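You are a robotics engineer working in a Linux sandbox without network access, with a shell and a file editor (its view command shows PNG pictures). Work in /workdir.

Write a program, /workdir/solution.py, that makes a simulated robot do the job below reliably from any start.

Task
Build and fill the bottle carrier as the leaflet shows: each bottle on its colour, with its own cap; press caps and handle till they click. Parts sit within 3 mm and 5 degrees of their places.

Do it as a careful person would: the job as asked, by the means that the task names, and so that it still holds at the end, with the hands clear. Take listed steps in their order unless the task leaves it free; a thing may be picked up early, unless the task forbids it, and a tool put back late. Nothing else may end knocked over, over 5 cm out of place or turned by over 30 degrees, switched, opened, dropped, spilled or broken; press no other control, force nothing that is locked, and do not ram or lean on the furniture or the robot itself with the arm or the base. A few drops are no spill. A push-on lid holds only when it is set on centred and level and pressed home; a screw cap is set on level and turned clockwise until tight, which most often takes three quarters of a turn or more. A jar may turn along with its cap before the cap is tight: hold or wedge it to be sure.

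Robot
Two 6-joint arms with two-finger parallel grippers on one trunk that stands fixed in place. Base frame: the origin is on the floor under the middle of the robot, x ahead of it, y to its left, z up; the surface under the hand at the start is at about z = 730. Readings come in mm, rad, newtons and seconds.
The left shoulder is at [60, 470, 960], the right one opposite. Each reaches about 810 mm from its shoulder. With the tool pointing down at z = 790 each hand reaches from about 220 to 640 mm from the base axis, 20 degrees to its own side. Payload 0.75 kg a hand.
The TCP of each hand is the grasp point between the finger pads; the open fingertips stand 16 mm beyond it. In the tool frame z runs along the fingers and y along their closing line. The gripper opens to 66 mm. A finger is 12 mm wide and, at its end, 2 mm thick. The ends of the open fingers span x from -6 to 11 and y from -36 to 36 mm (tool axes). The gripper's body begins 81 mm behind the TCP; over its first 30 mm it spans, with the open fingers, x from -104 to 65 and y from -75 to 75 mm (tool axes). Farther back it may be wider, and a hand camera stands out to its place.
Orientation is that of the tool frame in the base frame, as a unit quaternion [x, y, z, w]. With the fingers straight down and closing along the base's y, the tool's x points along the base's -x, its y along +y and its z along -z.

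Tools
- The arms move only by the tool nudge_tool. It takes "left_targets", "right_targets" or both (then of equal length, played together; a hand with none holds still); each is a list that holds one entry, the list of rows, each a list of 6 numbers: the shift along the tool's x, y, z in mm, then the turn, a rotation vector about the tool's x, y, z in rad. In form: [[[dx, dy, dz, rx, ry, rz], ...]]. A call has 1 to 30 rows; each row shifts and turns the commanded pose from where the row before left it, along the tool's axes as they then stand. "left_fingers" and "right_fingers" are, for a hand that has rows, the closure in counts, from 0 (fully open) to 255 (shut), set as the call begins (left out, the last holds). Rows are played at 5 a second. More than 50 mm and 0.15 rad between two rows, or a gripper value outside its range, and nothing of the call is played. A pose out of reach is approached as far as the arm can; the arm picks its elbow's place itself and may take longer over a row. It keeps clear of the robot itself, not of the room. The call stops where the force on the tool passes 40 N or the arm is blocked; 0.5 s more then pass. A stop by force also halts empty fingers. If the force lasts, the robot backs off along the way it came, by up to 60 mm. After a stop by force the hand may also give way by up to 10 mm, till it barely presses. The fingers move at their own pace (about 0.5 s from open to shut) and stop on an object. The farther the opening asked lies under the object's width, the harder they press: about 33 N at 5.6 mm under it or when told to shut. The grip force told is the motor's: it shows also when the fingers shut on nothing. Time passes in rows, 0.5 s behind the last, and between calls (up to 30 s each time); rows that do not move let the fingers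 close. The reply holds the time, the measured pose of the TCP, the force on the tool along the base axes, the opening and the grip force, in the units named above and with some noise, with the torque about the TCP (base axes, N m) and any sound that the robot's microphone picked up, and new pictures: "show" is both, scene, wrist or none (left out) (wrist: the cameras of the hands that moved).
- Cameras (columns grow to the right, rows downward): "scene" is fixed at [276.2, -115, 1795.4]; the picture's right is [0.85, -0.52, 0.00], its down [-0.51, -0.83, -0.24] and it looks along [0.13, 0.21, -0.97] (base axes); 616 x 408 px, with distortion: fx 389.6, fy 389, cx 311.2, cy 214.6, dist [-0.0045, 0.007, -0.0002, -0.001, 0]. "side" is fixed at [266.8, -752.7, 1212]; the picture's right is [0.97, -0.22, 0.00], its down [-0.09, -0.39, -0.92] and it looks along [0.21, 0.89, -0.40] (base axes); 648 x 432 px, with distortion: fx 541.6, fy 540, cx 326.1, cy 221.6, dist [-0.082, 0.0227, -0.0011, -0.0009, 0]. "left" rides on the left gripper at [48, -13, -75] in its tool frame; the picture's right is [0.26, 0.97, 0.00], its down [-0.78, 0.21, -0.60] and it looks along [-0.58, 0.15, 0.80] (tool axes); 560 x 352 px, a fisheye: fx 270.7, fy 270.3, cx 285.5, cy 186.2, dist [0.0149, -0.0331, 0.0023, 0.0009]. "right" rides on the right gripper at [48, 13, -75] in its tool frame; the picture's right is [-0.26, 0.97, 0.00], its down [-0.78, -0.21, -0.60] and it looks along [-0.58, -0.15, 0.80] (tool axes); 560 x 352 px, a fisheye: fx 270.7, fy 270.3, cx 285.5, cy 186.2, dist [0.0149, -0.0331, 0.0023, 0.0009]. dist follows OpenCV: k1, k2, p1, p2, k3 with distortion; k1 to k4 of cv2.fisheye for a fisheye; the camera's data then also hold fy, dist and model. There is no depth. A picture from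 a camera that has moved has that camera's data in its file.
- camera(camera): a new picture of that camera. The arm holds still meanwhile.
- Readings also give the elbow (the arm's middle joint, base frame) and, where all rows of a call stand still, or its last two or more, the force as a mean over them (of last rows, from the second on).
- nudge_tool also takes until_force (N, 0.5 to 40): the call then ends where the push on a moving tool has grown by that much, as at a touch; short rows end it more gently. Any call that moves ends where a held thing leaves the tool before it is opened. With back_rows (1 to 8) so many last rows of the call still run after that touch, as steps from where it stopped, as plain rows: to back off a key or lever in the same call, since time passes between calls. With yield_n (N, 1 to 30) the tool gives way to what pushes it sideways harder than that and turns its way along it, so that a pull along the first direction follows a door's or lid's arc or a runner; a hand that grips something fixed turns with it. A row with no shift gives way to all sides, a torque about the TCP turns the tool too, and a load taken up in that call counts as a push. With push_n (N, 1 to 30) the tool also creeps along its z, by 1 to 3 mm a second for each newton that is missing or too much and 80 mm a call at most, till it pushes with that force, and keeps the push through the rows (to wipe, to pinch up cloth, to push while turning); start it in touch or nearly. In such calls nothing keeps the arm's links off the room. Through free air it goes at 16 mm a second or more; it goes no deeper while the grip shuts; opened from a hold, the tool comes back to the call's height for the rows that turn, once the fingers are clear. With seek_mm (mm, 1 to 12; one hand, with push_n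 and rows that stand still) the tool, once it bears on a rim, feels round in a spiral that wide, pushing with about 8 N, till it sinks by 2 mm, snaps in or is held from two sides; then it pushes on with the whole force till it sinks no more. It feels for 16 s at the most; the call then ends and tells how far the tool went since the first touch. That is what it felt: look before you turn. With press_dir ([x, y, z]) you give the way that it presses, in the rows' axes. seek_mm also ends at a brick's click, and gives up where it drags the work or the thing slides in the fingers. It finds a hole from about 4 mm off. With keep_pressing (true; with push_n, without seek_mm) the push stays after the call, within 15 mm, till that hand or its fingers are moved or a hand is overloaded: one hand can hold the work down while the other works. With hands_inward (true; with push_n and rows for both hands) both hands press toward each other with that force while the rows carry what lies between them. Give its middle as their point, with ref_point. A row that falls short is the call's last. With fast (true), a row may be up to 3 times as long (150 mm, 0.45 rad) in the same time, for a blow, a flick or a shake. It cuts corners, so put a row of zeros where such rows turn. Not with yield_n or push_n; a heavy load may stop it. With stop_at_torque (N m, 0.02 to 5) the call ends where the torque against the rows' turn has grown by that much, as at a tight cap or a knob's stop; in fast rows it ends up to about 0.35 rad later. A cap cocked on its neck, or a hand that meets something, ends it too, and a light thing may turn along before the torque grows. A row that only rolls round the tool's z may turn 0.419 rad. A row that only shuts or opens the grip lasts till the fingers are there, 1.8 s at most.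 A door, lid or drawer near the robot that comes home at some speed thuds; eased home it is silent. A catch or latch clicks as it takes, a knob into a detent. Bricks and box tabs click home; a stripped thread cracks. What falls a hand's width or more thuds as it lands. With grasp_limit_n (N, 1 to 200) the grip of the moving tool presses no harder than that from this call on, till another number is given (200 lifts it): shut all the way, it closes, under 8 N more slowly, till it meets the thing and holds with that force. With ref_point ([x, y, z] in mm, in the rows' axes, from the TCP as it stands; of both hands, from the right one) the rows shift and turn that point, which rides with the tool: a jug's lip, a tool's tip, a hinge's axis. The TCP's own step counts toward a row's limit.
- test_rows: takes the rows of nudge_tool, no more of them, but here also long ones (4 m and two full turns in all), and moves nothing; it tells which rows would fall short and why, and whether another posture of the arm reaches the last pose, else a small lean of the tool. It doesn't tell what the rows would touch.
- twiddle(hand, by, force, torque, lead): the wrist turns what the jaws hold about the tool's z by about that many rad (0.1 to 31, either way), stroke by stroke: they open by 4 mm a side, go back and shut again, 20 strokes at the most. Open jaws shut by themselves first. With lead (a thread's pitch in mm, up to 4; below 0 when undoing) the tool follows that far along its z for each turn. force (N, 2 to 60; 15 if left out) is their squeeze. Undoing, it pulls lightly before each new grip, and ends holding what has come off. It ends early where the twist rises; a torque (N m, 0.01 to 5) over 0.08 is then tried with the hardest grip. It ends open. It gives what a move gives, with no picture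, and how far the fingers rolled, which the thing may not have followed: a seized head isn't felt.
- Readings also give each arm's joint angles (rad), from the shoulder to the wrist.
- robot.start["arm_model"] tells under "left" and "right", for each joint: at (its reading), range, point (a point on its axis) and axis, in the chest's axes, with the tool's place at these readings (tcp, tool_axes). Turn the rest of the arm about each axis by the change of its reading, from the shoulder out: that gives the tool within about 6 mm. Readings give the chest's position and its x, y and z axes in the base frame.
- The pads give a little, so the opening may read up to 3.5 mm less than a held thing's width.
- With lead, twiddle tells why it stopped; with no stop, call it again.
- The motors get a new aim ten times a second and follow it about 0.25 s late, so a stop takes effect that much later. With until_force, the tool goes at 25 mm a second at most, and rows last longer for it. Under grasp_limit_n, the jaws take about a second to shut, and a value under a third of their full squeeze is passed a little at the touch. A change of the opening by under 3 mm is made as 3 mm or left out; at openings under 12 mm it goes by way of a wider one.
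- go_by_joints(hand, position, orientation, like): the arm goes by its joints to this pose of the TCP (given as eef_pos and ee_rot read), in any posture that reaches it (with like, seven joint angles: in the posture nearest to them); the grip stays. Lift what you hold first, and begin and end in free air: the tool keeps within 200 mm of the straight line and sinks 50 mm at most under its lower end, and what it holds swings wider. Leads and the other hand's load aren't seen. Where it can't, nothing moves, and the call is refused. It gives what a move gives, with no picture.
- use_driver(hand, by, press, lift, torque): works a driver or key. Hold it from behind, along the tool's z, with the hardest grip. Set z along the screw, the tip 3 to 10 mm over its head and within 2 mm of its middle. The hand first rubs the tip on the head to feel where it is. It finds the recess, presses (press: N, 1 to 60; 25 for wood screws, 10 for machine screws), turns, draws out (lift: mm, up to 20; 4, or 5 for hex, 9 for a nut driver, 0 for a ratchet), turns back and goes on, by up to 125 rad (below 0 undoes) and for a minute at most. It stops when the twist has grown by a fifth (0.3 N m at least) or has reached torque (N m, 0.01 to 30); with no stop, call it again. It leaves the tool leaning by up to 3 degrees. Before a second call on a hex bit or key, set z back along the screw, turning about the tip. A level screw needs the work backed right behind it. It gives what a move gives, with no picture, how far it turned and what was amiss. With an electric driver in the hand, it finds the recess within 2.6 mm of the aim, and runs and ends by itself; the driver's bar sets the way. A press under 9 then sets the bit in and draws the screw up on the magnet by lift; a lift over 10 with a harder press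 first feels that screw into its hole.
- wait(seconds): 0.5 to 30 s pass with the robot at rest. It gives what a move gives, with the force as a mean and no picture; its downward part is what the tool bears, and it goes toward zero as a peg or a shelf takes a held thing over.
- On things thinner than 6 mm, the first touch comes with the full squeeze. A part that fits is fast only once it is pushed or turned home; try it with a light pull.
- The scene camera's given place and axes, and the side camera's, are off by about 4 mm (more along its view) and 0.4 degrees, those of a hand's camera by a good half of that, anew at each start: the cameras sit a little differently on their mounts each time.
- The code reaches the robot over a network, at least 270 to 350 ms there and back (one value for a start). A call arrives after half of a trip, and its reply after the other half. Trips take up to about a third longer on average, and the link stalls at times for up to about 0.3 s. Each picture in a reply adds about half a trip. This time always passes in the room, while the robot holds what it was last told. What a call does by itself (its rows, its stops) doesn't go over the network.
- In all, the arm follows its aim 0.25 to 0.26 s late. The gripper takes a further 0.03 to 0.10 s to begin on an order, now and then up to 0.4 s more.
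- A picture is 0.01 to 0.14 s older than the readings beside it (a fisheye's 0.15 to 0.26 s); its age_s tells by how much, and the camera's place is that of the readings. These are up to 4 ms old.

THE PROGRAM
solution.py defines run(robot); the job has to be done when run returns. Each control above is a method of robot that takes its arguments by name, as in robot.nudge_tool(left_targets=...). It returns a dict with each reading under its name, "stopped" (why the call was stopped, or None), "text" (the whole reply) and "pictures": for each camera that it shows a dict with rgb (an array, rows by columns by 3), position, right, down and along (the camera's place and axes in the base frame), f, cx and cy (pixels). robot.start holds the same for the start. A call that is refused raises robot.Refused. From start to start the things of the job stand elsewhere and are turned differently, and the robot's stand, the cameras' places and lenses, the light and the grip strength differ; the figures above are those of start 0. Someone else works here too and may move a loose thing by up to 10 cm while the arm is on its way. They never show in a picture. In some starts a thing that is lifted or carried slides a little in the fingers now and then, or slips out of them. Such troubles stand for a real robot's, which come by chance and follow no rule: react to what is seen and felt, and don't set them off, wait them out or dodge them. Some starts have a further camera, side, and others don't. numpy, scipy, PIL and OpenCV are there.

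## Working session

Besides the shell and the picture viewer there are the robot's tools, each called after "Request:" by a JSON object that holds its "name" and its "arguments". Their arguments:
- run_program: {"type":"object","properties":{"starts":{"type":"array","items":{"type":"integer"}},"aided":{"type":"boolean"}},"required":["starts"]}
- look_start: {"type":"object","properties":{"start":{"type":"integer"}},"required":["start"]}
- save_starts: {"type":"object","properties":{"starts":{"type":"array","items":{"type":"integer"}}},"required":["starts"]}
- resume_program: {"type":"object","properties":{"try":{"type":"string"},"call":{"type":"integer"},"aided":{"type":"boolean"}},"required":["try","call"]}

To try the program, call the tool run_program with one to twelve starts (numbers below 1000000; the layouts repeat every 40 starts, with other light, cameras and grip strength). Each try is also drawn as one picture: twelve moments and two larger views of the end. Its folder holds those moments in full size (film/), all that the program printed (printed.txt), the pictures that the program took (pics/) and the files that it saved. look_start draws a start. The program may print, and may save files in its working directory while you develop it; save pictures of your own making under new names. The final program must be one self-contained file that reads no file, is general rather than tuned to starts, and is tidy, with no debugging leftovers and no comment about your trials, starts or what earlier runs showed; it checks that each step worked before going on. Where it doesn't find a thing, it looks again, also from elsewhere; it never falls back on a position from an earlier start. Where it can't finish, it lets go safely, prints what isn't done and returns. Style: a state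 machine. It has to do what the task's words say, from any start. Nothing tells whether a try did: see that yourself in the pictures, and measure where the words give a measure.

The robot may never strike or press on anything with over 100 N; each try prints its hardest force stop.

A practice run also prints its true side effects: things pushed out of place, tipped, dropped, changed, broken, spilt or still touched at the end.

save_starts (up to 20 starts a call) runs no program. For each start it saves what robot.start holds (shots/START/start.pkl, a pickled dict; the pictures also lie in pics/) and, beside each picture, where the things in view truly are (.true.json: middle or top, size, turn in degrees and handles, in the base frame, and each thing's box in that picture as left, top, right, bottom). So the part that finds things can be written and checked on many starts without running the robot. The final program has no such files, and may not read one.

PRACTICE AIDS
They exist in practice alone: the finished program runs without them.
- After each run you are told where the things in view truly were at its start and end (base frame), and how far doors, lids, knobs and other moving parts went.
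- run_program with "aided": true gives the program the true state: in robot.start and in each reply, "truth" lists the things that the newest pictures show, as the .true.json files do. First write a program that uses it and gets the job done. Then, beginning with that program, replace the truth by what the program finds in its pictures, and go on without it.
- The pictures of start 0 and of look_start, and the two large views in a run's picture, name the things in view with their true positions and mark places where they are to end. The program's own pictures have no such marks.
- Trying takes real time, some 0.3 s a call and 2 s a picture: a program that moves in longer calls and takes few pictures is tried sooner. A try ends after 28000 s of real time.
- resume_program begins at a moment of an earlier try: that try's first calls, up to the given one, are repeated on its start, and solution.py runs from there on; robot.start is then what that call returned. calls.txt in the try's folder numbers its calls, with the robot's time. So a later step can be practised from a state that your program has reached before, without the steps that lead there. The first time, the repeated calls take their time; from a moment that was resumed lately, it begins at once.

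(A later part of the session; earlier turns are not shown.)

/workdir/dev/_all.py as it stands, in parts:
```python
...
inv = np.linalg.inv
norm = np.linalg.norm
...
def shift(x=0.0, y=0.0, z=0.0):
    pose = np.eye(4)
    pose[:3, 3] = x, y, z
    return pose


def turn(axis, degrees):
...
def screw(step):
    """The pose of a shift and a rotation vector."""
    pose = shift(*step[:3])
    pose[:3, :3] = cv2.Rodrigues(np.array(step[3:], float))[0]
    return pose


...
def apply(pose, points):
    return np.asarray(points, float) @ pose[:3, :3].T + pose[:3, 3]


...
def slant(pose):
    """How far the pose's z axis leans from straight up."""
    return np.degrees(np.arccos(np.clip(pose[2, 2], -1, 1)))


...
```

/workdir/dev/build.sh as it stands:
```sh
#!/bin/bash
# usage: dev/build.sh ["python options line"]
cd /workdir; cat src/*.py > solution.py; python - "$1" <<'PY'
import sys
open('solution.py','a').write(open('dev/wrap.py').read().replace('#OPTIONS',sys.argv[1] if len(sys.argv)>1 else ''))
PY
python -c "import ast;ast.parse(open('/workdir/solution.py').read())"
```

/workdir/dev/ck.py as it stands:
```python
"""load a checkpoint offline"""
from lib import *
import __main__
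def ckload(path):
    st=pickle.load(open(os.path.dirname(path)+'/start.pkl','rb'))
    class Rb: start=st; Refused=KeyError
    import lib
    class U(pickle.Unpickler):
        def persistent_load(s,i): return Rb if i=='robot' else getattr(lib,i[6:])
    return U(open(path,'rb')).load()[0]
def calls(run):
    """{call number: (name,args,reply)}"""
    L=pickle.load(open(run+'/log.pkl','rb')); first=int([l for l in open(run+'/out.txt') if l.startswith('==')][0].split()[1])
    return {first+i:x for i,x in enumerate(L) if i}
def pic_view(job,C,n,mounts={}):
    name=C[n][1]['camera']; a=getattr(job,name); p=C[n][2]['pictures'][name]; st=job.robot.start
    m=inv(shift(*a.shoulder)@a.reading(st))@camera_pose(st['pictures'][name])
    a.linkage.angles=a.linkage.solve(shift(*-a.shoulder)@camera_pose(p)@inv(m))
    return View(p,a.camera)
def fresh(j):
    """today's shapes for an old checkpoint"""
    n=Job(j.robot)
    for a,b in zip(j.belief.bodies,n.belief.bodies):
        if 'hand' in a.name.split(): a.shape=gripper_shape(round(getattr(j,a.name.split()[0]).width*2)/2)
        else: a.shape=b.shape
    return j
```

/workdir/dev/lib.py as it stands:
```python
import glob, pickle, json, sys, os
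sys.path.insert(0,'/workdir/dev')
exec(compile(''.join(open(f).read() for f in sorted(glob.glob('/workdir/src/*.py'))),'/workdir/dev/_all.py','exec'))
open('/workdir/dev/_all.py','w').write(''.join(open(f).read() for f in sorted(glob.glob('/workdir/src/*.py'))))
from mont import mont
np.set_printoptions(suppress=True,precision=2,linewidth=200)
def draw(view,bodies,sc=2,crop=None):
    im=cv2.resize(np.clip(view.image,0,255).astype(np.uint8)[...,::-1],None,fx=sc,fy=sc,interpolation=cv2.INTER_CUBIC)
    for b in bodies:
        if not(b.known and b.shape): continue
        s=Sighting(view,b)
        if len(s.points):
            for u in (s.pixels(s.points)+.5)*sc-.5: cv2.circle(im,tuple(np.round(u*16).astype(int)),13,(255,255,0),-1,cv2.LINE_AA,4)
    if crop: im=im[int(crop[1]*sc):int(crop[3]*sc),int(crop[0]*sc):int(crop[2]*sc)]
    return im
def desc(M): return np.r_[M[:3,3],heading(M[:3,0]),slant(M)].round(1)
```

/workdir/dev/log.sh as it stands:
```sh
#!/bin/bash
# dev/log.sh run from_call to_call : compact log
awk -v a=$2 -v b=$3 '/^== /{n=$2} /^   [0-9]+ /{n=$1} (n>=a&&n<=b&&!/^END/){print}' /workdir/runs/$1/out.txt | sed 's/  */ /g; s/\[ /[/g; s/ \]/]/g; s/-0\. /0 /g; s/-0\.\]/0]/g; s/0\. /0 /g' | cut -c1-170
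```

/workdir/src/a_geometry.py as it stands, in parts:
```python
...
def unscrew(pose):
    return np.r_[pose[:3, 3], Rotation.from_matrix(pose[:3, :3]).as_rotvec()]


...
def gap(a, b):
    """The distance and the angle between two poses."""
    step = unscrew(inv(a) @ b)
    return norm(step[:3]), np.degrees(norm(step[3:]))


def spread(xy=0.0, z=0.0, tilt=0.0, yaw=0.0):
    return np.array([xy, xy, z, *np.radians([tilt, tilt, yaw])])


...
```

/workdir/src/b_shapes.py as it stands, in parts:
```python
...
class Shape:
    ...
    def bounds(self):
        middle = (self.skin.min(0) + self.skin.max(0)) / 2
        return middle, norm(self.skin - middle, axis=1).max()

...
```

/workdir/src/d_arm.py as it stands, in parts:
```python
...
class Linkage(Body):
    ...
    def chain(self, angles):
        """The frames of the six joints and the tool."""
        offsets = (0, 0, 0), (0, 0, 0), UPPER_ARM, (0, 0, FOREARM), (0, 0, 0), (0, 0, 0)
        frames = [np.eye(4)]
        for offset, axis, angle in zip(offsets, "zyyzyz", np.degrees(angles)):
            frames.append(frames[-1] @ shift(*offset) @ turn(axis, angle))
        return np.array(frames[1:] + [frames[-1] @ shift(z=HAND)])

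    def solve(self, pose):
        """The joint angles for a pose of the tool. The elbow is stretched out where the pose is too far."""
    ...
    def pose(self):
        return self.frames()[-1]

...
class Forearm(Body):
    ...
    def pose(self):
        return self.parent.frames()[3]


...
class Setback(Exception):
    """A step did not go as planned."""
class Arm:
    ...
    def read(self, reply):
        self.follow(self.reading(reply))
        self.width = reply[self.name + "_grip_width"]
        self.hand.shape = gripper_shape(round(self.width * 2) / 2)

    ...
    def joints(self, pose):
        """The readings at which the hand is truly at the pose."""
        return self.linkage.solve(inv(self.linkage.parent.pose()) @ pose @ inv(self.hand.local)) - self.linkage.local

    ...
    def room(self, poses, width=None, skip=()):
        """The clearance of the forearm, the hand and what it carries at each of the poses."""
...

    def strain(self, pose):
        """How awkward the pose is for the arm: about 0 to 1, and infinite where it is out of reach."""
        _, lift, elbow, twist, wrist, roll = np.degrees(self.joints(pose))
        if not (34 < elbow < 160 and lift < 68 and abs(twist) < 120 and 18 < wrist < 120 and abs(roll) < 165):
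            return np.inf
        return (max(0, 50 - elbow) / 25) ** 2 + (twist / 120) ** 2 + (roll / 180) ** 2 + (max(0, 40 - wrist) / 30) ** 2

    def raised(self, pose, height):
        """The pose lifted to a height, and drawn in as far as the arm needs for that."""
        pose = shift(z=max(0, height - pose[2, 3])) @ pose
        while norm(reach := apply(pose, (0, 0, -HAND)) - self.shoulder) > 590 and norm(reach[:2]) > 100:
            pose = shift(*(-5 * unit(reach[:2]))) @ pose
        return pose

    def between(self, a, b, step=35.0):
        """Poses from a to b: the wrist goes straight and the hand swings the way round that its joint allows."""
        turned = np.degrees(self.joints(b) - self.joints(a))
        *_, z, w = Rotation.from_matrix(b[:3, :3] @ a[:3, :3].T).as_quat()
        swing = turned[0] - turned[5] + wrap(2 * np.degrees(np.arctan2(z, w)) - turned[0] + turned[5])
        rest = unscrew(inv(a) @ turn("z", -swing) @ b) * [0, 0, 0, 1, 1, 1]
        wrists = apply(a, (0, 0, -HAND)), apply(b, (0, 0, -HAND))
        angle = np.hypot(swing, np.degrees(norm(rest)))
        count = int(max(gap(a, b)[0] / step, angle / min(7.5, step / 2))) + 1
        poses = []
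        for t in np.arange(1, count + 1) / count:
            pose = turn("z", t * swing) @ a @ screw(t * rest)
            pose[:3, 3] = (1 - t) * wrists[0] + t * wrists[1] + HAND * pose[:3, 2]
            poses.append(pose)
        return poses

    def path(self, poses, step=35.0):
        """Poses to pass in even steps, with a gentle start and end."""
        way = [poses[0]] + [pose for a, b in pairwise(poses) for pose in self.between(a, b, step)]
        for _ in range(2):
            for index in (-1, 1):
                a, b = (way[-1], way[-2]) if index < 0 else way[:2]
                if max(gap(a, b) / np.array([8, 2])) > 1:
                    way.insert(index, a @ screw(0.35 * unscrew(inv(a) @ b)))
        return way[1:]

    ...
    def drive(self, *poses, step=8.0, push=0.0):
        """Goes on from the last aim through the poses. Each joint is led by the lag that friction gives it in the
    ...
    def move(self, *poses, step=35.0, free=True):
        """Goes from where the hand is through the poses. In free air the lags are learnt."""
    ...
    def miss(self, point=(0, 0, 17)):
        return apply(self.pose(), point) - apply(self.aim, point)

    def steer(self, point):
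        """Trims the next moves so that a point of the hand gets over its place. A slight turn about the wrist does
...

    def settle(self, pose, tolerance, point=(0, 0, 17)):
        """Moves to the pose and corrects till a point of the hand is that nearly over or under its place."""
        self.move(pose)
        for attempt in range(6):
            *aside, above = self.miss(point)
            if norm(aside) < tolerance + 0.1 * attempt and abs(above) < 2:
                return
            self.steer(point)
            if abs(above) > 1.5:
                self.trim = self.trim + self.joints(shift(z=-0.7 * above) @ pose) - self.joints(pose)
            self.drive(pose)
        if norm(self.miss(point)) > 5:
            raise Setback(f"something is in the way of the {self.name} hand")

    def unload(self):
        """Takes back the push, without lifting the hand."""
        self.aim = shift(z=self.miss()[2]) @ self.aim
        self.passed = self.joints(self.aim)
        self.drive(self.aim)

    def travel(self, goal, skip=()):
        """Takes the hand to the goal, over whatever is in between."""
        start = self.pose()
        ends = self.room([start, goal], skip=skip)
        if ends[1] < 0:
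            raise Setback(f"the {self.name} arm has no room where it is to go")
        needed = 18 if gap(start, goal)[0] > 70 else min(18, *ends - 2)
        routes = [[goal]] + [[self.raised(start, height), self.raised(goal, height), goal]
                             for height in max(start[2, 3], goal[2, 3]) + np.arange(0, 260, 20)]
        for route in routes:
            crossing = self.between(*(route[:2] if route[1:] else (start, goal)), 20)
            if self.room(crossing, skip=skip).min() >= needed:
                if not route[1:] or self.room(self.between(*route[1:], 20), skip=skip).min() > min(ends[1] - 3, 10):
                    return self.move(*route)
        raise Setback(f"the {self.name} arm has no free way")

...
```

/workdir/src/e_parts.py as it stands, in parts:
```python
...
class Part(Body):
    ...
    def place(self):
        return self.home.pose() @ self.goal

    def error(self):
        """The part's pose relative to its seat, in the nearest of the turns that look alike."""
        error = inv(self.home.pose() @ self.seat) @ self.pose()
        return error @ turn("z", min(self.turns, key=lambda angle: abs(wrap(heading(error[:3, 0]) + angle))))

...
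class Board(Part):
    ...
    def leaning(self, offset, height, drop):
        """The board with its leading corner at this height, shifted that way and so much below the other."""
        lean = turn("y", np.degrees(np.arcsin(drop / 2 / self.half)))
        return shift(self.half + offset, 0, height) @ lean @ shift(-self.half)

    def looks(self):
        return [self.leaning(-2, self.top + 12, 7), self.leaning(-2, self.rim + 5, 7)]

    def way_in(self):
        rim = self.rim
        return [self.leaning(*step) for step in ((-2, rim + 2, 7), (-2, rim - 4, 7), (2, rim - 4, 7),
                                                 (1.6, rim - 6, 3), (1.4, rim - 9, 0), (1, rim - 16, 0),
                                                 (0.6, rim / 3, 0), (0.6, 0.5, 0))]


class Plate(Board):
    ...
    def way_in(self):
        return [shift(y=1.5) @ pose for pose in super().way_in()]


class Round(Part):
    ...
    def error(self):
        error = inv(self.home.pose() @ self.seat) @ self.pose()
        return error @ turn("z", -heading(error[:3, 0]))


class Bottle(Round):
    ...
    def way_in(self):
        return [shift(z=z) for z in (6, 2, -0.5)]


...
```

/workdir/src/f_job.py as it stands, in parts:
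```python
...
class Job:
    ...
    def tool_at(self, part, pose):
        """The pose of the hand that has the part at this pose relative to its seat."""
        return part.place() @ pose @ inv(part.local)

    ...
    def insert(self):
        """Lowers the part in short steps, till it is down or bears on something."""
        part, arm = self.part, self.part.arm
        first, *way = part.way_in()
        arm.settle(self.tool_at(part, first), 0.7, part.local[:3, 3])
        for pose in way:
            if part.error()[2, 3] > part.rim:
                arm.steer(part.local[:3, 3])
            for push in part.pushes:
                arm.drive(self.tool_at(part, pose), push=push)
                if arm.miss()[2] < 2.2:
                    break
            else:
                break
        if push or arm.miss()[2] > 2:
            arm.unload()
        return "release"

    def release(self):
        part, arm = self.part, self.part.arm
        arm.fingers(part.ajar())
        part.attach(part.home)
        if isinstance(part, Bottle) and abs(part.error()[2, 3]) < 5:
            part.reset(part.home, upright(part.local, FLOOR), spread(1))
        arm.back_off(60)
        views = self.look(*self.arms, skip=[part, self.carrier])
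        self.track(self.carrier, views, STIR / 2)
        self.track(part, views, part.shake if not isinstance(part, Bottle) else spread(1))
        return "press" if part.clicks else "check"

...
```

```bash
cd /workdir/dev; cat > rel.py <<'E'
"""estimate vs truth relative to the carrier, at checkpoints"""
from ck import *
def tcar(T):
    c=[t for t in T if 'base' in t['name']]
    return shift(*c[0]['centre'][:2],730)@turn('z',c[0]['yaw'])@shift(0,4.5) if c else None
for run in sys.argv[2:]:
  C=calls(run)
  for f in sorted(glob.glob(run+'/ck/0*.pkl')):
    n,st=os.path.basename(f)[:-4].split('_'); n=int(n)
    if st not in sys.argv[1] or n not in C: continue
    j=ckload(f); p=j.part; T=[t for k in(n-1,n) if k in C for t in (C[k][2].get('truth') or [])]; K=tcar(T)
    t=[t for t in T if p.name.replace(' ',' juice ') in t['name'] or p.name in t['name'] or ('plate' in p.name and 'plate' in t['name'])]
    if K is None or not t: continue
    mid=apply(inv(j.carrier.pose())@p.pose(),p.shape.bounds()[0]); tt=min((apply(inv(K),x['centre']) for x in t),key=lambda x:norm(x-mid))
    print(n,st,p.name,'est',p.error()[:3,3].round(1),'tilt',slant(p.error()).round(1),t[-1].get('tilt'),'est-true',(mid-tt).round(1))
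E
OMP_NUM_THREADS=1 python rel.py insert,check ../runs/020_start8; cat > m11.py <<'E'
from ck import *
C=calls('../runs/020_start8'); j=ckload('../runs/020_start8/ck/0335_carry.pkl'); a=j.right; c=a.command
for i,row in enumerate(C[336][1]['right_targets'][0]):
    c=c@screw(row); print(i+1,c[:3,3]+a.shoulder,np.degrees(a.linkage.solve(c)).round())
print(desc(j.left.pose()))
E
OMP_NUM_THREADS=1 python m11.py
```

```text
210 insert green bottle est [-0.2 -0.8 26.8] tilt 0.6 1 est-true [0.6 0.9 0.9]
218 check green bottle est [ 0.2 -0.7  0. ] tilt 0.0 0 est-true [0.9 1.5 0.1]
232 insert purple bottle est [ 0.2  1.4 26.9] tilt 0.4 0 est-true [ 0.5 -0.1  0. ]
245 check purple bottle est [1.6 1.  0. ] tilt 0.0 0 est-true [-0.1 -0.   0.1]
259 insert orange bottle est [-0.6  0.5 26.1] tilt 0.4 0 est-true [0.7 0.6 0.2]
267 check orange bottle est [ 0.2 -0.7  0. ] tilt 0.0 0 est-true [ 0.3 -0.2  0.1]
281 insert yellow bottle est [ 1.3  1.4 26.1] tilt 0.5 0 est-true [ 0.8 -0.1  0.2]
295 check yellow bottle est [-0.  -1.8 -0. ] tilt 0.0 0 est-true [0.  0.  0.1]
309 insert red bottle est [-1.   1.3 26.3] tilt 0.6 0 est-true [0.1 0.9 0.4]
324 check red bottle est [ 1.8 -0.7  0. ] tilt 0.0 0 est-true [-0.   0.5  0.1]
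1 [ 463.94 -158.91  919.36] [  23.   47.   54.   40.   99. -116.]
2 [ 460.76 -152.51  919.11] [  24.   46.   56.   41.   97. -115.]
3 [ 451.65 -134.16  918.46] [  25.   43.   62.   43.   91. -112.]
4 [ 439.26 -107.52  917.73] [  28.   40.   69.   46.   82. -108.]
5 [428.27 -82.67 917.28] [  31.   37.   75.   49.   73. -104.]
6 [418.45 -59.8  917.08] [  34.   34.   80.   52.   64. -100.]
7 [409.54 -39.04 917.11] [ 37.  32.  84.  55.  55. -96.]
8 [401.27 -20.51 917.33] [ 40.  30.  88.  57.  46. -92.]
9 [393.34  -4.29 917.69] [ 44.  28.  91.  59.  38. -86.]
10 [385.47   9.58 918.17] [ 48.  27.  93.  59.  29. -80.]
11 [377.38  21.01 918.6 ] [ 51.  26.  95.  56.  21. -71.]
12 [368.76  30.23 919.2 ] [ 55.  25.  96.  45.  13. -53.]
13 [359.48  37.11 919.77] [59. 25. 97.  4.  8. -5.]
14 [349.83  40.71 919.79] [ 63.  25.  97. -46.  11.  53.]
15 [339.74  47.23 910.27] [ 67.  27.  95. -62.  19.  75.]
16 [325.97  48.45 910.94] [ 71.  28.  94. -66.  27.  86.]
17 [310.29  48.03 911.36] [ 75.  29.  93. -66.  36.  93.]
18 [292.42  46.11 911.33] [ 79.  30.  90. -64.  44.  99.]
19 [272.52  43.17 911.32] [ 82.  32.  87. -61.  53. 103.]
20 [250.35  39.4  911.14] [ 86.  34.  84. -59.  62. 108.]
21 [225.82  35.09 910.8 ] [ 89.  36.  80. -55.  70. 112.]
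22 [198.9   30.54 910.32] [ 92.  39.  75. -52.  79. 116.]
23 [169.57  26.05 909.71] [ 95.  42.  69. -49.  88. 120.]
24 [148.96  23.37 909.26] [ 96.  44.  64. -46.  94. 123.]
25 [141.74  22.43 909.09] [ 97.  45.  63. -45.  96. 124.]
26 [137.86  21.91 909.  ] [ 97.  46.  62. -45.  97. 125.]
[577.1 353.2 926.7 165.4 180. ]
```

```bash
cd /workdir; python - <<'E'
s=open('src/d_arm.py').read()
a=s.index("    def between(self"); b=s.index("    def path(self")
s=s[:a]+'''    def tool(self, angles):
        """Where the hand truly is at these readings."""
        return self.linkage.parent.pose() @ self.linkage.chain(angles + self.linkage.local)[-1] @ self.hand.local

    def sweep(self, a, b):
        """Poses from a to b with all joints turning evenly."""
        first, last = self.joints(a), self.joints(b)
        count = int(max(abs(last - first) @ [650, 550, 400, 150, 220, 0] / 42, np.degrees(abs(last - first).max()) / 7,
                        gap(a, b)[1] / 7)) + 1
        return [self.tool(angles) for angles in np.linspace(first, last, count + 1)[1:]]

'''+s[b:]
s=s.replace("for pose in self.between(a, b, step)]","for pose in between(a, b, step)]")
a=s.index("    def settle(self"); b=s.index("    def unload(")
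s=s[:a]+'''    def refine(self, tolerance, point=(0, 0, 17), sink=True):
        """Corrects till a point of the hand is that nearly over or under its place."""
        for attempt in range(6):
            *aside, above = self.miss(point)
            high = sink and above > 2
            if norm(aside) < tolerance + 0.1 * attempt and not high:
                return
            self.steer(point)
            if high:
                self.trim = self.trim + self.joints(shift(z=-0.7 * above) @ self.aim) - self.joints(self.aim)
            self.drive(self.aim)
        if sink and norm(self.miss(point)) > 5:
            raise Setback(f"something is in the way of the {self.name} hand")

    def settle(self, pose, tolerance, point=(0, 0, 17)):
        self.move(pose)
        self.refine(tolerance, point)

'''+s[b:]
a=s.index("        routes = [[goal]]"); b=s.index("        raise Setback(f\"the {self.name} arm has no free way\")")
s=s[:a]+'''        if self.room(crossing := self.sweep(start, goal), skip=skip).min() >= needed:
            return self.move(*crossing, step=45)
        for height in max(start[2, 3], goal[2, 3]) + np.arange(0, 260, 20):
            up, over = self.raised(start, height), self.raised(goal, height)
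            if self.room(crossing := self.sweep(up, over), skip=skip).min() >= needed:
                if self.room(between(over, goal, 20), skip=skip).min() > min(ends[1] - 3, 10):
                    return self.move(up, *crossing, goal, step=45)
'''+s[b:]
s=s.replace("(max(0, 50 - elbow) / 25) ** 2","(max(0, 68 - elbow) / 32) ** 2")
s=s.replace("def strain(self, pose):","def strain(self, pose):").replace("        _, lift, elbow, twist, wrist, roll = np.degrees(self.joints(pose))\n        if not (34","        waist, lift, elbow, twist, wrist, roll = np.degrees(self.joints(pose))\n        if abs(waist) > 80 or not (34")
open('src/d_arm.py','w').write(s)
s=open('src/a_geometry.py').read()
s=s.replace("def spread(",'''def between(a, b, step):
    """Poses on the straight way from a to b."""
    distance, angle = gap(a, b)
    count = int(max(distance / step, angle / min(7.5, step / 2))) + 1
    return [a @ screw(unscrew(inv(a) @ b) * (i + 1) / count) for i in range(count)]


def spread(''')
open('src/a_geometry.py','w').write(s)
s=open('src/f_job.py').read()
a=s.index("        first, *way = part.way_in()"); b=s.index("    def release(self):")
s=s[:a]+'''        first, *way = part.way_in()
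        foot = part.local[:3, 3]
        arm.settle(self.tool_at(part, first), 0.7, foot)
        for pose in way:
            if part.error()[2, 3] > part.rim:
                arm.steer(foot)
            for push in part.pushes:
                arm.drive(self.tool_at(part, pose), push=push)
                if arm.miss()[2] < 2.2:
                    break
            if arm.miss()[2] >= 2.2 or part.error()[2, 3] < 1:
                break
        if push or arm.miss()[2] > 2:
            arm.unload()
        if isinstance(part, Bottle):
            arm.refine(0.8, foot, sink=False)
        return "release"

'''+s[b:]
open('src/f_job.py','w').write(s)
s=open('src/e_parts.py').read()
s=s.replace("for z in (6, 2, -0.5)]","for z in (7, 3, 0.5, -1.5)]").replace("((-2, rim + 2, 7)","((-2, rim + 3, 7)").replace("self.leaning(-2, self.rim + 5, 7)","self.leaning(-2, self.rim + 9, 7)")
open('src/e_parts.py','w').write(s)
E
dev/build.sh "RESUME='/workdir/runs/020_start8/ck/0335_carry.pkl'; UNTIL='sum(c.done for c in job.caps)>=2'"
```

```text
(no output)
```

Request:
{"name": "resume_program", "arguments": {"try": "runs/020_start8", "call": 335, "aided": true}}

```text
start 8: the program ran to its end; ended at 583 s after 25 calls; force stops 0; side effects: none; picture: runs/021_start8/film.png
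truly, at the start (base frame, mm): plywood carrier base middle [470.0, -12.0, 755.0], turned 2.0 degrees; long divider middle [575.0, -298.0, 766.0], turned -96.0 degrees; short divider middle [525.0, -248.0, 766.0], turned -96.0 degrees; short divider middle [470.0, -242.0, 766.0], turned -96.0 degrees; picnic name plate middle [482.0, -367.0, 765.0], turned -96.0 degrees; red juice bottle middle [575.0, 275.0, 789.0], turned -90.0 degrees; orange juice bottle middle [652.0, 351.0, 789.0], turned -90.0 degrees; yellow juice bottle middle [575.0, 199.0, 789.0], turned -90.0 degrees; green juice bottle middle [652.0, 199.0, 789.0], turned -90.0 degrees; blue juice bottle middle [575.0, 351.0, 789.0], turned -90.0 degrees; purple juice bottle middle [652.0, 275.0, 789.0], turned -90.0 degrees; red juice cap middle [513.0, 187.0, 744.0], turned -90.0 degrees; orange juice cap middle [465.0, 223.0, 744.0], turned -90.0 degrees; yellow juice cap middle [426.0, 413.0, 738.0], turned -10.0 degrees; green juice cap middle [465.0, 363.0, 744.0], turned -90.0 degrees; blue juice cap middle [513.0, 257.0, 744.0], turned -90.0 degrees
truly, at the end (base frame, mm): plywood carrier base middle [306.0, -20.0, 755.0], turned -87.0 degrees; long divider middle [310.0, -19.0, 767.0], turned -87.0 degrees; short divider middle [308.0, 13.0, 767.0], turned -177.0 degrees; short divider middle [312.0, -51.0, 767.0], turned -177.0 degrees; picnic name plate middle [236.0, -24.0, 771.0], turned -87.0 degrees; red juice bottle middle [338.0, 46.0, 790.0], turned -117.0 degrees; orange juice bottle middle [342.0, -19.0, 790.0], turned -162.0 degrees; yellow juice bottle middle [346.0, -82.0, 790.0], turned -87.0 degrees; green juice bottle middle [273.0, 42.0, 790.0], turned -132.0 degrees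; blue juice bottle middle [276.0, -21.0, 790.0], turned -117.0 degrees; purple juice bottle middle [282.0, -86.0, 790.0], turned -147.0 degrees; red juice cap middle [513.0, 187.0, 744.0], turned -90.0 degrees; orange juice cap middle [465.0, 223.0, 744.0], turned -90.0 degrees; yellow juice cap middle [426.0, 413.0, 738.0], turned -10.0 degrees; green juice cap middle [465.0, 363.0, 744.0], turned -90.0 degrees; blue juice cap middle [513.0, 257.0, 744.0], turned -90.0 degrees
```

```bash
cd /workdir; cat > dev/brief.sh <<'E'
#!/bin/bash
# dev/brief.sh run from to : moves and texts only, plus observations of the current part
/workdir/dev/log.sh $1 $2 $3 | awk '/^== /{k=$4" "$5; print $1,$2,$3,$4,$5; next} /^ obs /{ if (index($0,"obs " k)==0) next; if (prev==$2 $3 $4) next; prev=$2 $3 $4} {print}' | sed 's/ t[0-9]* to//; s/\. / /g; s/\.\]/]/g' | cut -c1-${4:-130}
E
chmod +x dev/brief.sh; dev/brief.sh 021_start8 335 420
```

```text
== 335 carry blue bottle
 336 r [388 -184 920] err [1.3 -1.6 0.2] 0.6d F [5 2 -2] 
 337 l [280 -22 895] err [1.3 0.1 0.9] 0.1d F [-1 -1 2] [0 1.3 75.9]
 obs blue bottle 0338l+0339r q=0.86 [1.9 0.4 -4.6 0 -0.2 0]
 340 l [278 -21 849] err [1.9 0.1 2] 0.3d F [1 0 1] [0 2 27]
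 obs blue bottle 0341l+0342r q=0.80 [-0.1 0 -0.2 0 0.1 0]
== 342 insert blue bottle
 343 l [277 -21 832] err [1.3 0.6 1] 0.2d F [1 0 2] [-0.8 1.2 8]
 344 l [277 -21 832] err [0.3 1.1 -2.2] 0.3d F [0 0 1] [-1.1 0.2 4.8]
 345 l [277 -21 832] err [0.2 1.2 -2.4] 0.3d F [0 0 1] [-1.2 0.1 4.6]
 346 l [277 -21 832] err [-1.2 -0.7 -3.1] 0.8d F [0 -1 0] [1.1 -2 3.9]
 347 l [277 -21 832] err [0 -0.3 -3.3] 0.5d F [0 1 0] [0.7 -0.3 3.7]
 348 l [277 -21 828] err [-0.2 -0.2 -0.8] 0.5d F [0 -1 0] [0.6 -0.5 2.2]
 349 l [277 -21 825] err [-0.1 -0.5 0.5] 0.7d F [1 0 3] [1.2 -0.4 1]
 350 l [277 -21 823] err [0.1 -0.2 2] 0.7d F [-1 4 6] [0.9 -0.2 0.5]
 351 l [277 -21 825] err [0.2 -0.3 0] 0.7d F [-3 4 5] [1 -0.1 0.5]
 352 l [277 -21 825] err [0.2 -0.3 -0.1] 0.7d F [-1 1 5] [1 -0.1 0.4]
 353 l [277 -21 825] err [0 0.3 -0.2] 0.3d F [-2 3 3] [-0.2 0 0.3]
== 353 release blue bottle
 354 l fingers 15 w 62.1 F 0.0
 355 l [277 -21 885] err [-0.6 0.7 0.2] 0.1d F [0 -2 -3] 
 obs blue bottle 0356l+0357r q=0.88 [-1.2 -0.6 0 0 0 0]
== 357 check blue bottle
blue bottle True False [-0.2 -1.3 0 0 0 0]
== 357 choose blue bottle
== 357 grasp red cap
 358 l fingers 54 w 52.0 F 0.1
 359 l [512 188 831] err [2.2 1.8 1] 0.6d F [0 0 1] 
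 obs red cap 0360l q=0.53 [-0.6 -0.6 0.1 0 0 0]
grasp: the red cap has moved
== 360 stop red cap
```

```bash
cd /workdir; ls; wc -l src/*.py; cat dev/build.sh; ls runs
```

```text
dev
pics
runs
shots
solution.py
src
start0
view
  111 src/a_geometry.py
  270 src/b_shapes.py
  329 src/c_belief.py
  358 src/d_arm.py
  139 src/e_parts.py
  490 src/f_job.py
 1697 total
#!/bin/bash
# usage: dev/build.sh ["python options line"]
cd /workdir; cat src/*.py > solution.py; python - "$1" <<'PY'
import sys
open('solution.py','a').write(open('dev/wrap.py').read().replace('#OPTIONS',sys.argv[1] if len(sys.argv)>1 else ''))
PY
python -c "import ast;ast.parse(open('/workdir/solution.py').read())"
003_start0
004_start0
005_start0
005_start3
005_start4
006_start0
007_start0
008_start0
009_start0
010_start1
010_start2
010_start3
011_start1
011_start2
011_start5
011_start8
012_start1
012_start2
012_start5
013_start8
014_start8
015_start8
016_start8
017_start8
018_start8
019_start8
020_start8
021_start8
```

```bash
cd /workdir; cat src/a_geometry.py src/b_shapes.py
```

```text
"""Builds and fills the bottle carrier with two arms.

The arms' readings are a few degrees off, so one Kalman filter holds the joint offsets, the camera mounts and the
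poses of all things, and every picture refines it by fitting the things' edges. A state machine draws the carrier to
where both arms reach it and then takes the parts through the leaflet's steps, checking each before it goes on.
Lengths are in mm, angles in degrees unless they are joint angles, and poses are 4 x 4 matrices.
"""
from contextlib import contextmanager
from functools import lru_cache
from itertools import pairwise, product

import cv2
import numpy as np
from scipy.spatial import ConvexHull
from scipy.spatial.transform import Rotation

TABLE = 730.0
COLOURS = ("red", "orange", "yellow", "green", "blue", "purple")
HUES = {"red": (0, 10), "orange": (26, 9), "yellow": (54, 10), "green": (138, 28), "blue": (216, 14),
        "purple": (265, 16), "wood": (31, 12)}
inv = np.linalg.inv
norm = np.linalg.norm


# ---------------------------------------------------------------------------------------------------- poses

def shift(x=0.0, y=0.0, z=0.0):
    pose = np.eye(4)
    pose[:3, 3] = x, y, z
    return pose


def turn(axis, degrees):
    i, j = {"x": (1, 2), "y": (2, 0), "z": (0, 1)}[axis]
    pose = np.eye(4)
    pose[i, i] = pose[j, j] = np.cos(np.radians(degrees))
    pose[j, i] = np.sin(np.radians(degrees))
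    pose[i, j] = -pose[j, i]
    return pose


def screw(step):
    """The pose of a shift and a rotation vector."""
    pose = shift(*step[:3])
    pose[:3, :3] = cv2.Rodrigues(np.array(step[3:], float))[0]
    return pose


def unscrew(pose):
    return np.r_[pose[:3, 3], Rotation.from_matrix(pose[:3, :3]).as_rotvec()]


def apply(pose, points):
    return np.asarray(points, float) @ pose[:3, :3].T + pose[:3, 3]


def adjoint(pose):
    """Takes a small motion in the pose's own axes to the same motion in its parent's."""
    out = np.zeros((6, 6))
    out[:3, :3] = out[3:, 3:] = pose[:3, :3]
    out[:3, 3:] = np.cross(pose[:3, 3], pose[:3, :3].T).T
    return out


def unit(vectors):
    return vectors / (norm(vectors, axis=-1, keepdims=True) + 1e-12)


def wrap(degrees):
    return (degrees + 180) % 360 - 180


def heading(vector):
    return np.degrees(np.arctan2(vector[1], vector[0]))


def slant(pose):
    """How far the pose's z axis leans from straight up."""
    return np.degrees(np.arccos(np.clip(pose[2, 2], -1, 1)))


def gap(a, b):
    """The distance and the angle between two poses."""
    step = unscrew(inv(a) @ b)
    return norm(step[:3]), np.degrees(norm(step[3:]))


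def between(a, b, step):
    """Poses on the straight way from a to b."""
    distance, angle = gap(a, b)
    count = int(max(distance / step, angle / min(7.5, step / 2))) + 1
    return [a @ screw(unscrew(inv(a) @ b) * (i + 1) / count) for i in range(count)]


def spread(xy=0.0, z=0.0, tilt=0.0, yaw=0.0):
    return np.array([xy, xy, z, *np.radians([tilt, tilt, yaw])])


def pointing(point, yaw, tilt=0.0):
    """The tool at a point with its fingers down, leaning so that they point towards the heading yaw."""
    return shift(*point) @ turn("z", yaw) @ turn("y", 180 - tilt)


def fingertips(point, yaw, tilt=0.0):
    """Like pointing, with the middle of the fingertips at the point."""
    return pointing(point, yaw, tilt) @ shift(-2.5, 0, -16.9)


def upright(pose, height):
    """The pose stood upright at a height."""
    return shift(*pose[:2, 3], height) @ turn("z", heading(pose[:3, 0]))


# ---------------------------------------------------------------------------------------------------- shapes

def circle(centre, radius, count):
    angles = (np.arange(count) + 0.5) * 2 * np.pi / count
    return np.asarray(centre, float) + radius * np.c_[np.cos(angles), np.sin(angles), 0 * angles]


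def along(a, b, step, trim=1.5):
    """Points on a line, as fractions of it."""
    length = norm(np.subtract(b, a))
    count = max(2, round(length / step))
    trim = min(trim / length, 0.25)
    return trim + (np.arange(count)[:, None] + 0.5) / count * (1 - 2 * trim)


class Shape:
    """What a thing shows in a picture (edges, outlines of round parts, colours) and the convex solids it fills."""

    def __init__(self):
        self.edges = np.zeros((0, 9))
        self.tubes = np.zeros((0, 8))
        self.planes = np.zeros((0, 4))
        self.starts = []
        self.skin = np.zeros((0, 3))
        self.patches = []

    def line(self, a, b, step=5.0):
        run = np.subtract(b, a, dtype=float)
        points = a + along(a, b, step) * run
        self.edges = np.r_[self.edges, np.c_[points, np.tile(unit(run), (len(points), 1)), 0 * points]]

    def loop(self, corners, step=5.0):
        for a, b in zip(corners, np.roll(corners, 1, 0)):
            self.line(a, b, step)

    def ring(self, centre, radius, count=24, rounded=False):
        """A circular edge. A rounded one shows only on its far side."""
        points = circle(centre, radius, count)
        outward = (points - centre) / radius
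        self.edges = np.r_[self.edges, np.c_[points, np.cross([0, 0, 1], outward), rounded * outward]]

    def tube(self, a, b, radius_a, radius_b, step=5.0):
        run = np.subtract(b, a, dtype=float)
        t = along(a, b, step, 0.5)
        rows = np.c_[a + t * run, np.tile(unit(run), (len(t), 1)), radius_a + t * (radius_b - radius_a),
                     0 * t + (radius_b - radius_a) / norm(run)]
        self.tubes = np.r_[self.tubes, rows]

    def solid(self, corners):
        corners = np.asarray(corners, float)
        hull = ConvexHull(corners)
        self.starts.append(len(self.planes))
        self.planes = np.r_[self.planes, np.unique(hull.equations.round(4), axis=0)]
        pairs = {tuple(sorted(pair)) for face in hull.simplices for pair in zip(face, np.roll(face, 1))}
        skin = [corners]
        for a, b in corners[np.array(sorted(pairs))]:
            skin.append(np.linspace(a, b, min(int(norm(b - a) / 14), 20) + 2)[1:-1])
        skin = np.vstack(skin)
        self.skin = np.r_[self.skin, skin[np.unique(np.round(skin / 4), axis=0, return_index=True)[1]]]

    def box(self, low, high):
        self.solid(list(product(*zip(low, high))))

    def barrel(self, x, y, profile):
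        self.solid(np.vstack([circle((x, y, z), radius, 12) for z, radius in profile]))

    def patch(self, colour, points, weight):
        """Points that show the colour, or with a negative weight points that should not."""
        self.patches.append((colour, np.asarray(points, float), weight))

    def outline(self, eye):
        """Points on the edges as seen from the eye, and the edges' directions there."""
        centre, axis, radius, slope = self.tubes[:, :3], self.tubes[:, 3:6], self.tubes[:, 6:7], self.tubes[:, 7:]
        rise = ((eye - centre) * axis).sum(1, keepdims=True)
        toward = eye - centre - rise * axis
        cosine = (radius + slope * rise) / (norm(toward, axis=1, keepdims=True) + 1e-9)
        seen = abs(cosine[:, 0]) < 0.9
        sideways = np.cross(axis, unit(toward)) * np.sqrt(np.maximum(1 - cosine ** 2, 0))
        edges = self.edges[((eye - self.edges[:, :3]) * self.edges[:, 6:]).sum(1) <= 0]
        points, directions = [edges[:, :3]], [edges[:, 3:6]]
        for side in (-1, 1):
            outward = cosine * unit(toward) + side * sideways
            points.append((centre + radius * outward)[seen])
            directions.append(unit(axis + slope * outward)[seen])
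        return np.vstack(points), np.vstack(directions)

    def hides(self, eye, points, margin):
        """Which points lie behind the solids, grown by the margin."""
        at_eye = self.planes[:, :3] @ eye + self.planes[:, 3] - margin
        change = (points - eye) @ self.planes[:, :3].T + 1e-9
        crossing = -at_eye / change
        enter = np.maximum.reduceat(np.where(change < 0, crossing, 0), self.starts, axis=1)
        leave = np.minimum.reduceat(np.where(change > 0, crossing, 1), self.starts, axis=1)
        return ((enter < np.minimum(leave, 1)) & (enter > 0)).any(1)

    def bounds(self):
        middle = (self.skin.min(0) + self.skin.max(0)) / 2
        return middle, norm(self.skin - middle, axis=1).max()

    def distance(self, points):
        """A lower bound of each point's distance from the solids."""
        heights = points @ self.planes[:, :3].T + self.planes[:, 3]
        return np.maximum.reduceat(heights, self.starts, axis=-1).min(-1)


def rectangle(x, y, z):
    return np.array([(x[0], y[0], z), (x[1], y[0], z), (x[1], y[1], z), (x[0], y[1], z)], float)


def field(x, y, z, count):
    return [(a, b, z) for a in np.linspace(*x, count[0]) for b in np.linspace(*y, count[1])]


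FLOOR, WALL_TOP, WALL_X, WALL_Y, WALL = 7.2, 49.7, 94.0, 64.0, 7.6
DOTS = {colour: (64.0 * (i % 3 - 1), 33.0 if i < 3 else -33.0) for i, colour in enumerate(COLOURS)}
SOCKET_X = 110.5


def carrier_shape():
    """The origin is under the middle of the dots, x is the long way and the plate's holder is at -y."""
    shape = Shape()
    x, y = WALL_X + WALL, WALL_Y + WALL
    for z in (FLOOR, WALL_TOP):
        shape.loop(rectangle((-WALL_X, WALL_X), (-WALL_Y, WALL_Y), z), 6)
    for z in (0, WALL_TOP):
        shape.loop(rectangle((-x, x), (-y, y), z), 6)
    for corner in rectangle((-x, x), (-y, y), 0):
        shape.line(corner, corner + [0, 0, WALL_TOP])
    for colour, dot in DOTS.items():
        shape.ring((*dot, FLOOR), 16.9)
        shape.patch(colour, circle((*dot, FLOOR), 9, 5), 1 / 6)
        shape.patch(colour, circle((*dot, FLOOR), 25, 6), -1 / 9)
    shape.patch("wood", field((-32, 32), (-33, 33), FLOOR, (2, 3)), 0.2)
    shape.box((-x, -y, 0), (x, y, FLOOR))
    shape.box((-28, -81, 7), (28, -y, 37))
    for side in (-1, 1):
        shape.box((-x, side * WALL_Y, 0), (x, side * y, WALL_TOP))
        shape.box((side * WALL_X, -y, 0), (side * x, y, WALL_TOP))
        shape.ring((side * SOCKET_X, 0, 50), 9, 16)
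        shape.barrel(side * SOCKET_X, 0, [(15, 9), (50, 9)])
    return shape


def board_shape(length, thickness, height, slots=(), slot_span=(0, 0)):
    """The origin is the middle of the lower edge."""
    shape = Shape()
    x, y = (-length / 2, length / 2), (-thickness / 2, thickness / 2)
    for z in (0, height):
        shape.loop(rectangle(x, y, z), 4)
    for corner in rectangle(x, y, 0):
        shape.line(corner, corner + [0, 0, height], 3)
    for slot in slots:
        shape.edges = shape.edges[(abs(shape.edges[:, 0] - slot) > 7) | (abs(shape.edges[:, 2] - slot_span[0]) > 30)]
        for side, face in product((-3, 3), y):
            shape.line((slot + side, face, slot_span[0]), (slot + side, face, slot_span[1]), 4)
    shape.box((x[0], y[0], 0), (x[1], y[1], height))
    return shape


BOTTLE = ((0, 25.0), (78, 25.05), (83, 24.0), (88, 21.4), (96, 16.4))
NECK_RADIUS, BOTTLE_TOP = 13.5, 106.0


def bottle_shape(colour):
    shape = Shape()
    for (low, low_radius), (high, high_radius) in pairwise(BOTTLE):
        shape.tube((0, 0, low), (0, 0, high), low_radius, high_radius, 4)
    shape.tube((0, 0, 97), (0, 0, BOTTLE_TOP - 2), NECK_RADIUS, NECK_RADIUS, 2.5)
    shape.ring((0, 0, 0), 25, 32)
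    shape.ring((0, 0, BOTTLE[-1][0]), BOTTLE[-1][1], 16)
    shape.ring((0, 0, BOTTLE_TOP), 12.4, 24, rounded=True)
    shape.ring((0, 0, BOTTLE_TOP), 11, 28)
    shape.barrel(0, 0, BOTTLE)
    shape.barrel(0, 0, [(95, NECK_RADIUS), (BOTTLE_TOP - 2, NECK_RADIUS), (BOTTLE_TOP - 0.2, 12.4)])
    inside = [circle((0, 0, z), radius, 6) for z, radius in ((25, 18), (50, 18), (78, 18), (98, 10))]
    shape.patch(colour, np.vstack(inside), 1)
    shape.patch(colour, np.r_[circle((0, 0, 115), 45, 8), circle((0, 0, -5), 45, 8)], -0.8)
    return shape


CAP_RADIUS, CAP_TOP = 17.4, 15.2


def cap_shape(colour):
    shape = Shape()
    shape.ring((0, 0, CAP_TOP - 0.2), 16.6, 32)
    shape.ring((0, 0, 0), CAP_RADIUS, 32)
    shape.tube((0, 0, 0), (0, 0, CAP_TOP - 1), CAP_RADIUS, CAP_RADIUS, 3)
    shape.barrel(0, 0, [(0, CAP_RADIUS), (CAP_TOP - 2, CAP_RADIUS), (CAP_TOP - 0.2, 16.4)])
    shape.patch(colour, np.r_[circle((0, 0, CAP_TOP), 12, 8), circle((0, 0, 5), 12, 8)], 1)
    shape.patch(colour, circle((0, 0, 8), 30, 12), -1)
    return shape


HANDLE_HEIGHT = 148.3


def handle_shape():
    """The origin is midway between the ends of the legs."""
    shape = Shape()
    rod, bend, grip = 3.7, 27.0, 9.1
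    arc = np.radians(np.linspace(0, 90, 5))
    for side in (-1, 1):
        knee = np.c_[side * (SOCKET_X - bend + bend * np.cos(arc)), 0 * arc, HANDLE_HEIGHT - bend + bend * np.sin(arc)]
        for a, b in pairwise([(side * SOCKET_X, 0, 0), *knee, (side * 50, 0, HANDLE_HEIGHT)]):
            shape.tube(a, b, rod, rod)
            shape.solid([np.add(end, corner) for end in (a, b) for corner in np.r_[np.eye(3), -np.eye(3)] * rod])
    shape.tube((-46, 0, HANDLE_HEIGHT), (46, 0, HANDLE_HEIGHT), grip, grip, 4)
    shape.solid([(x, u, HANDLE_HEIGHT + v) for x in (-50, 50) for u, v, _ in circle((0, 0, 0), grip, 8)])
    shape.patch("wood", field((-40, 40), (0, 0), HANDLE_HEIGHT, (7, 1)), 0.3)
    return shape


TRAY_FLOOR, TRAY_RIM = 6.0, 13.8


def tray_shape(x, y):
    shape = Shape()
    shape.loop(rectangle(x, y, TRAY_RIM), 6)
    corner_gap = norm(shape.edges[:, None, :3] - rectangle(x, y, TRAY_RIM), axis=2).min(1)
    shape.edges = shape.edges[corner_gap > 12]
    shape.box((x[0] + 3, y[0] + 3, 0), (x[1] - 3, y[1] - 3, TRAY_FLOOR - 1))
    for end, inward in ((0, 4), (1, -4)):
        shape.box((x[end], y[0], 4), (x[end] + inward, y[1], TRAY_RIM))
        shape.box((x[0], y[end], 4), (x[1], y[end] + inward, TRAY_RIM))
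    return shape


def kit_shape():
    """The blue tray. The origin is under the middle of the long divider."""
    shape = tray_shape((-128.5, 128.5), (-144, 82.5))
    shape.patch("blue", field((-115, 115), (-132, 70), TRAY_FLOOR, (7, 7)), 1)
    shape.patch("blue", np.r_[field((-145, 145), (-135, 75), TRAY_FLOOR, (2, 6)),
                              field((-120, 120), (-160, 100), TRAY_FLOOR, (6, 2))], -1)
    for side in (-1, 1):
        shape.barrel(side * SOCKET_X, 54.5, [(5, 9), (31, 9)])
    return shape


def room_shape():
    """The table, the robot's own stand and the leaflet beyond the work."""
    shape = Shape()
    shape.box((-500, -1000, TABLE - 300), (1000, 1000, TABLE - 1))
    shape.box((-500, -700, TABLE - 1), (178, 700, 833))
    shape.box((720, -700, TABLE - 1), (1000, 700, 1100))
    shape.skin = shape.skin[:1]
    return shape


@lru_cache(maxsize=None)
def gripper_shape(width):
    """The hand in the tool frame, with the finger edges that its own camera sees."""
    shape = Shape()
    for side in (-1, 1):
        def finger(x, y, z):
            return x, side * (width / 2 + y), z
        shape.line(finger(-2.6, 0.15, 15), finger(-19.6, 4.95, -31), 3)
        shape.line(finger(7.8, 3.75, 15), finger(14, 17.25, -16), 3)
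        shape.line(finger(-1.6, 0.15, 16.9), finger(6.8, 0.15, 16.9), 1.5)
        shape.tube(finger(19.25, 17, -48.15), finger(19.25, 25, -48.15), 7.4, 7.4, 2)
        sections = ((16.9, -2, 7.4, 0, 2.5), (-33, -20.4, 17.3, 5.2, 24.5), (-72, -30, 17, 7, 27))
        shape.solid([finger(x, y, z) for z, x0, x1, y0, y1 in sections for x in (x0, x1) for y in (y0, y1)])
        shape.solid([finger(19.25 + u, y, -48.15 + v) for u, v, _ in circle((0, 0, 0), 7.4, 8) for y in (6, 27)])
    shape.box((-22, -76, -97), (22, 76, -72))
    shape.box((-118, -26, -136), (-40, 26, -92))
    shape.box((-40, -35, -215), (35, 35, -97))
    shape.box((22, -24, -90), (63, 24, -68))
    return shape
```

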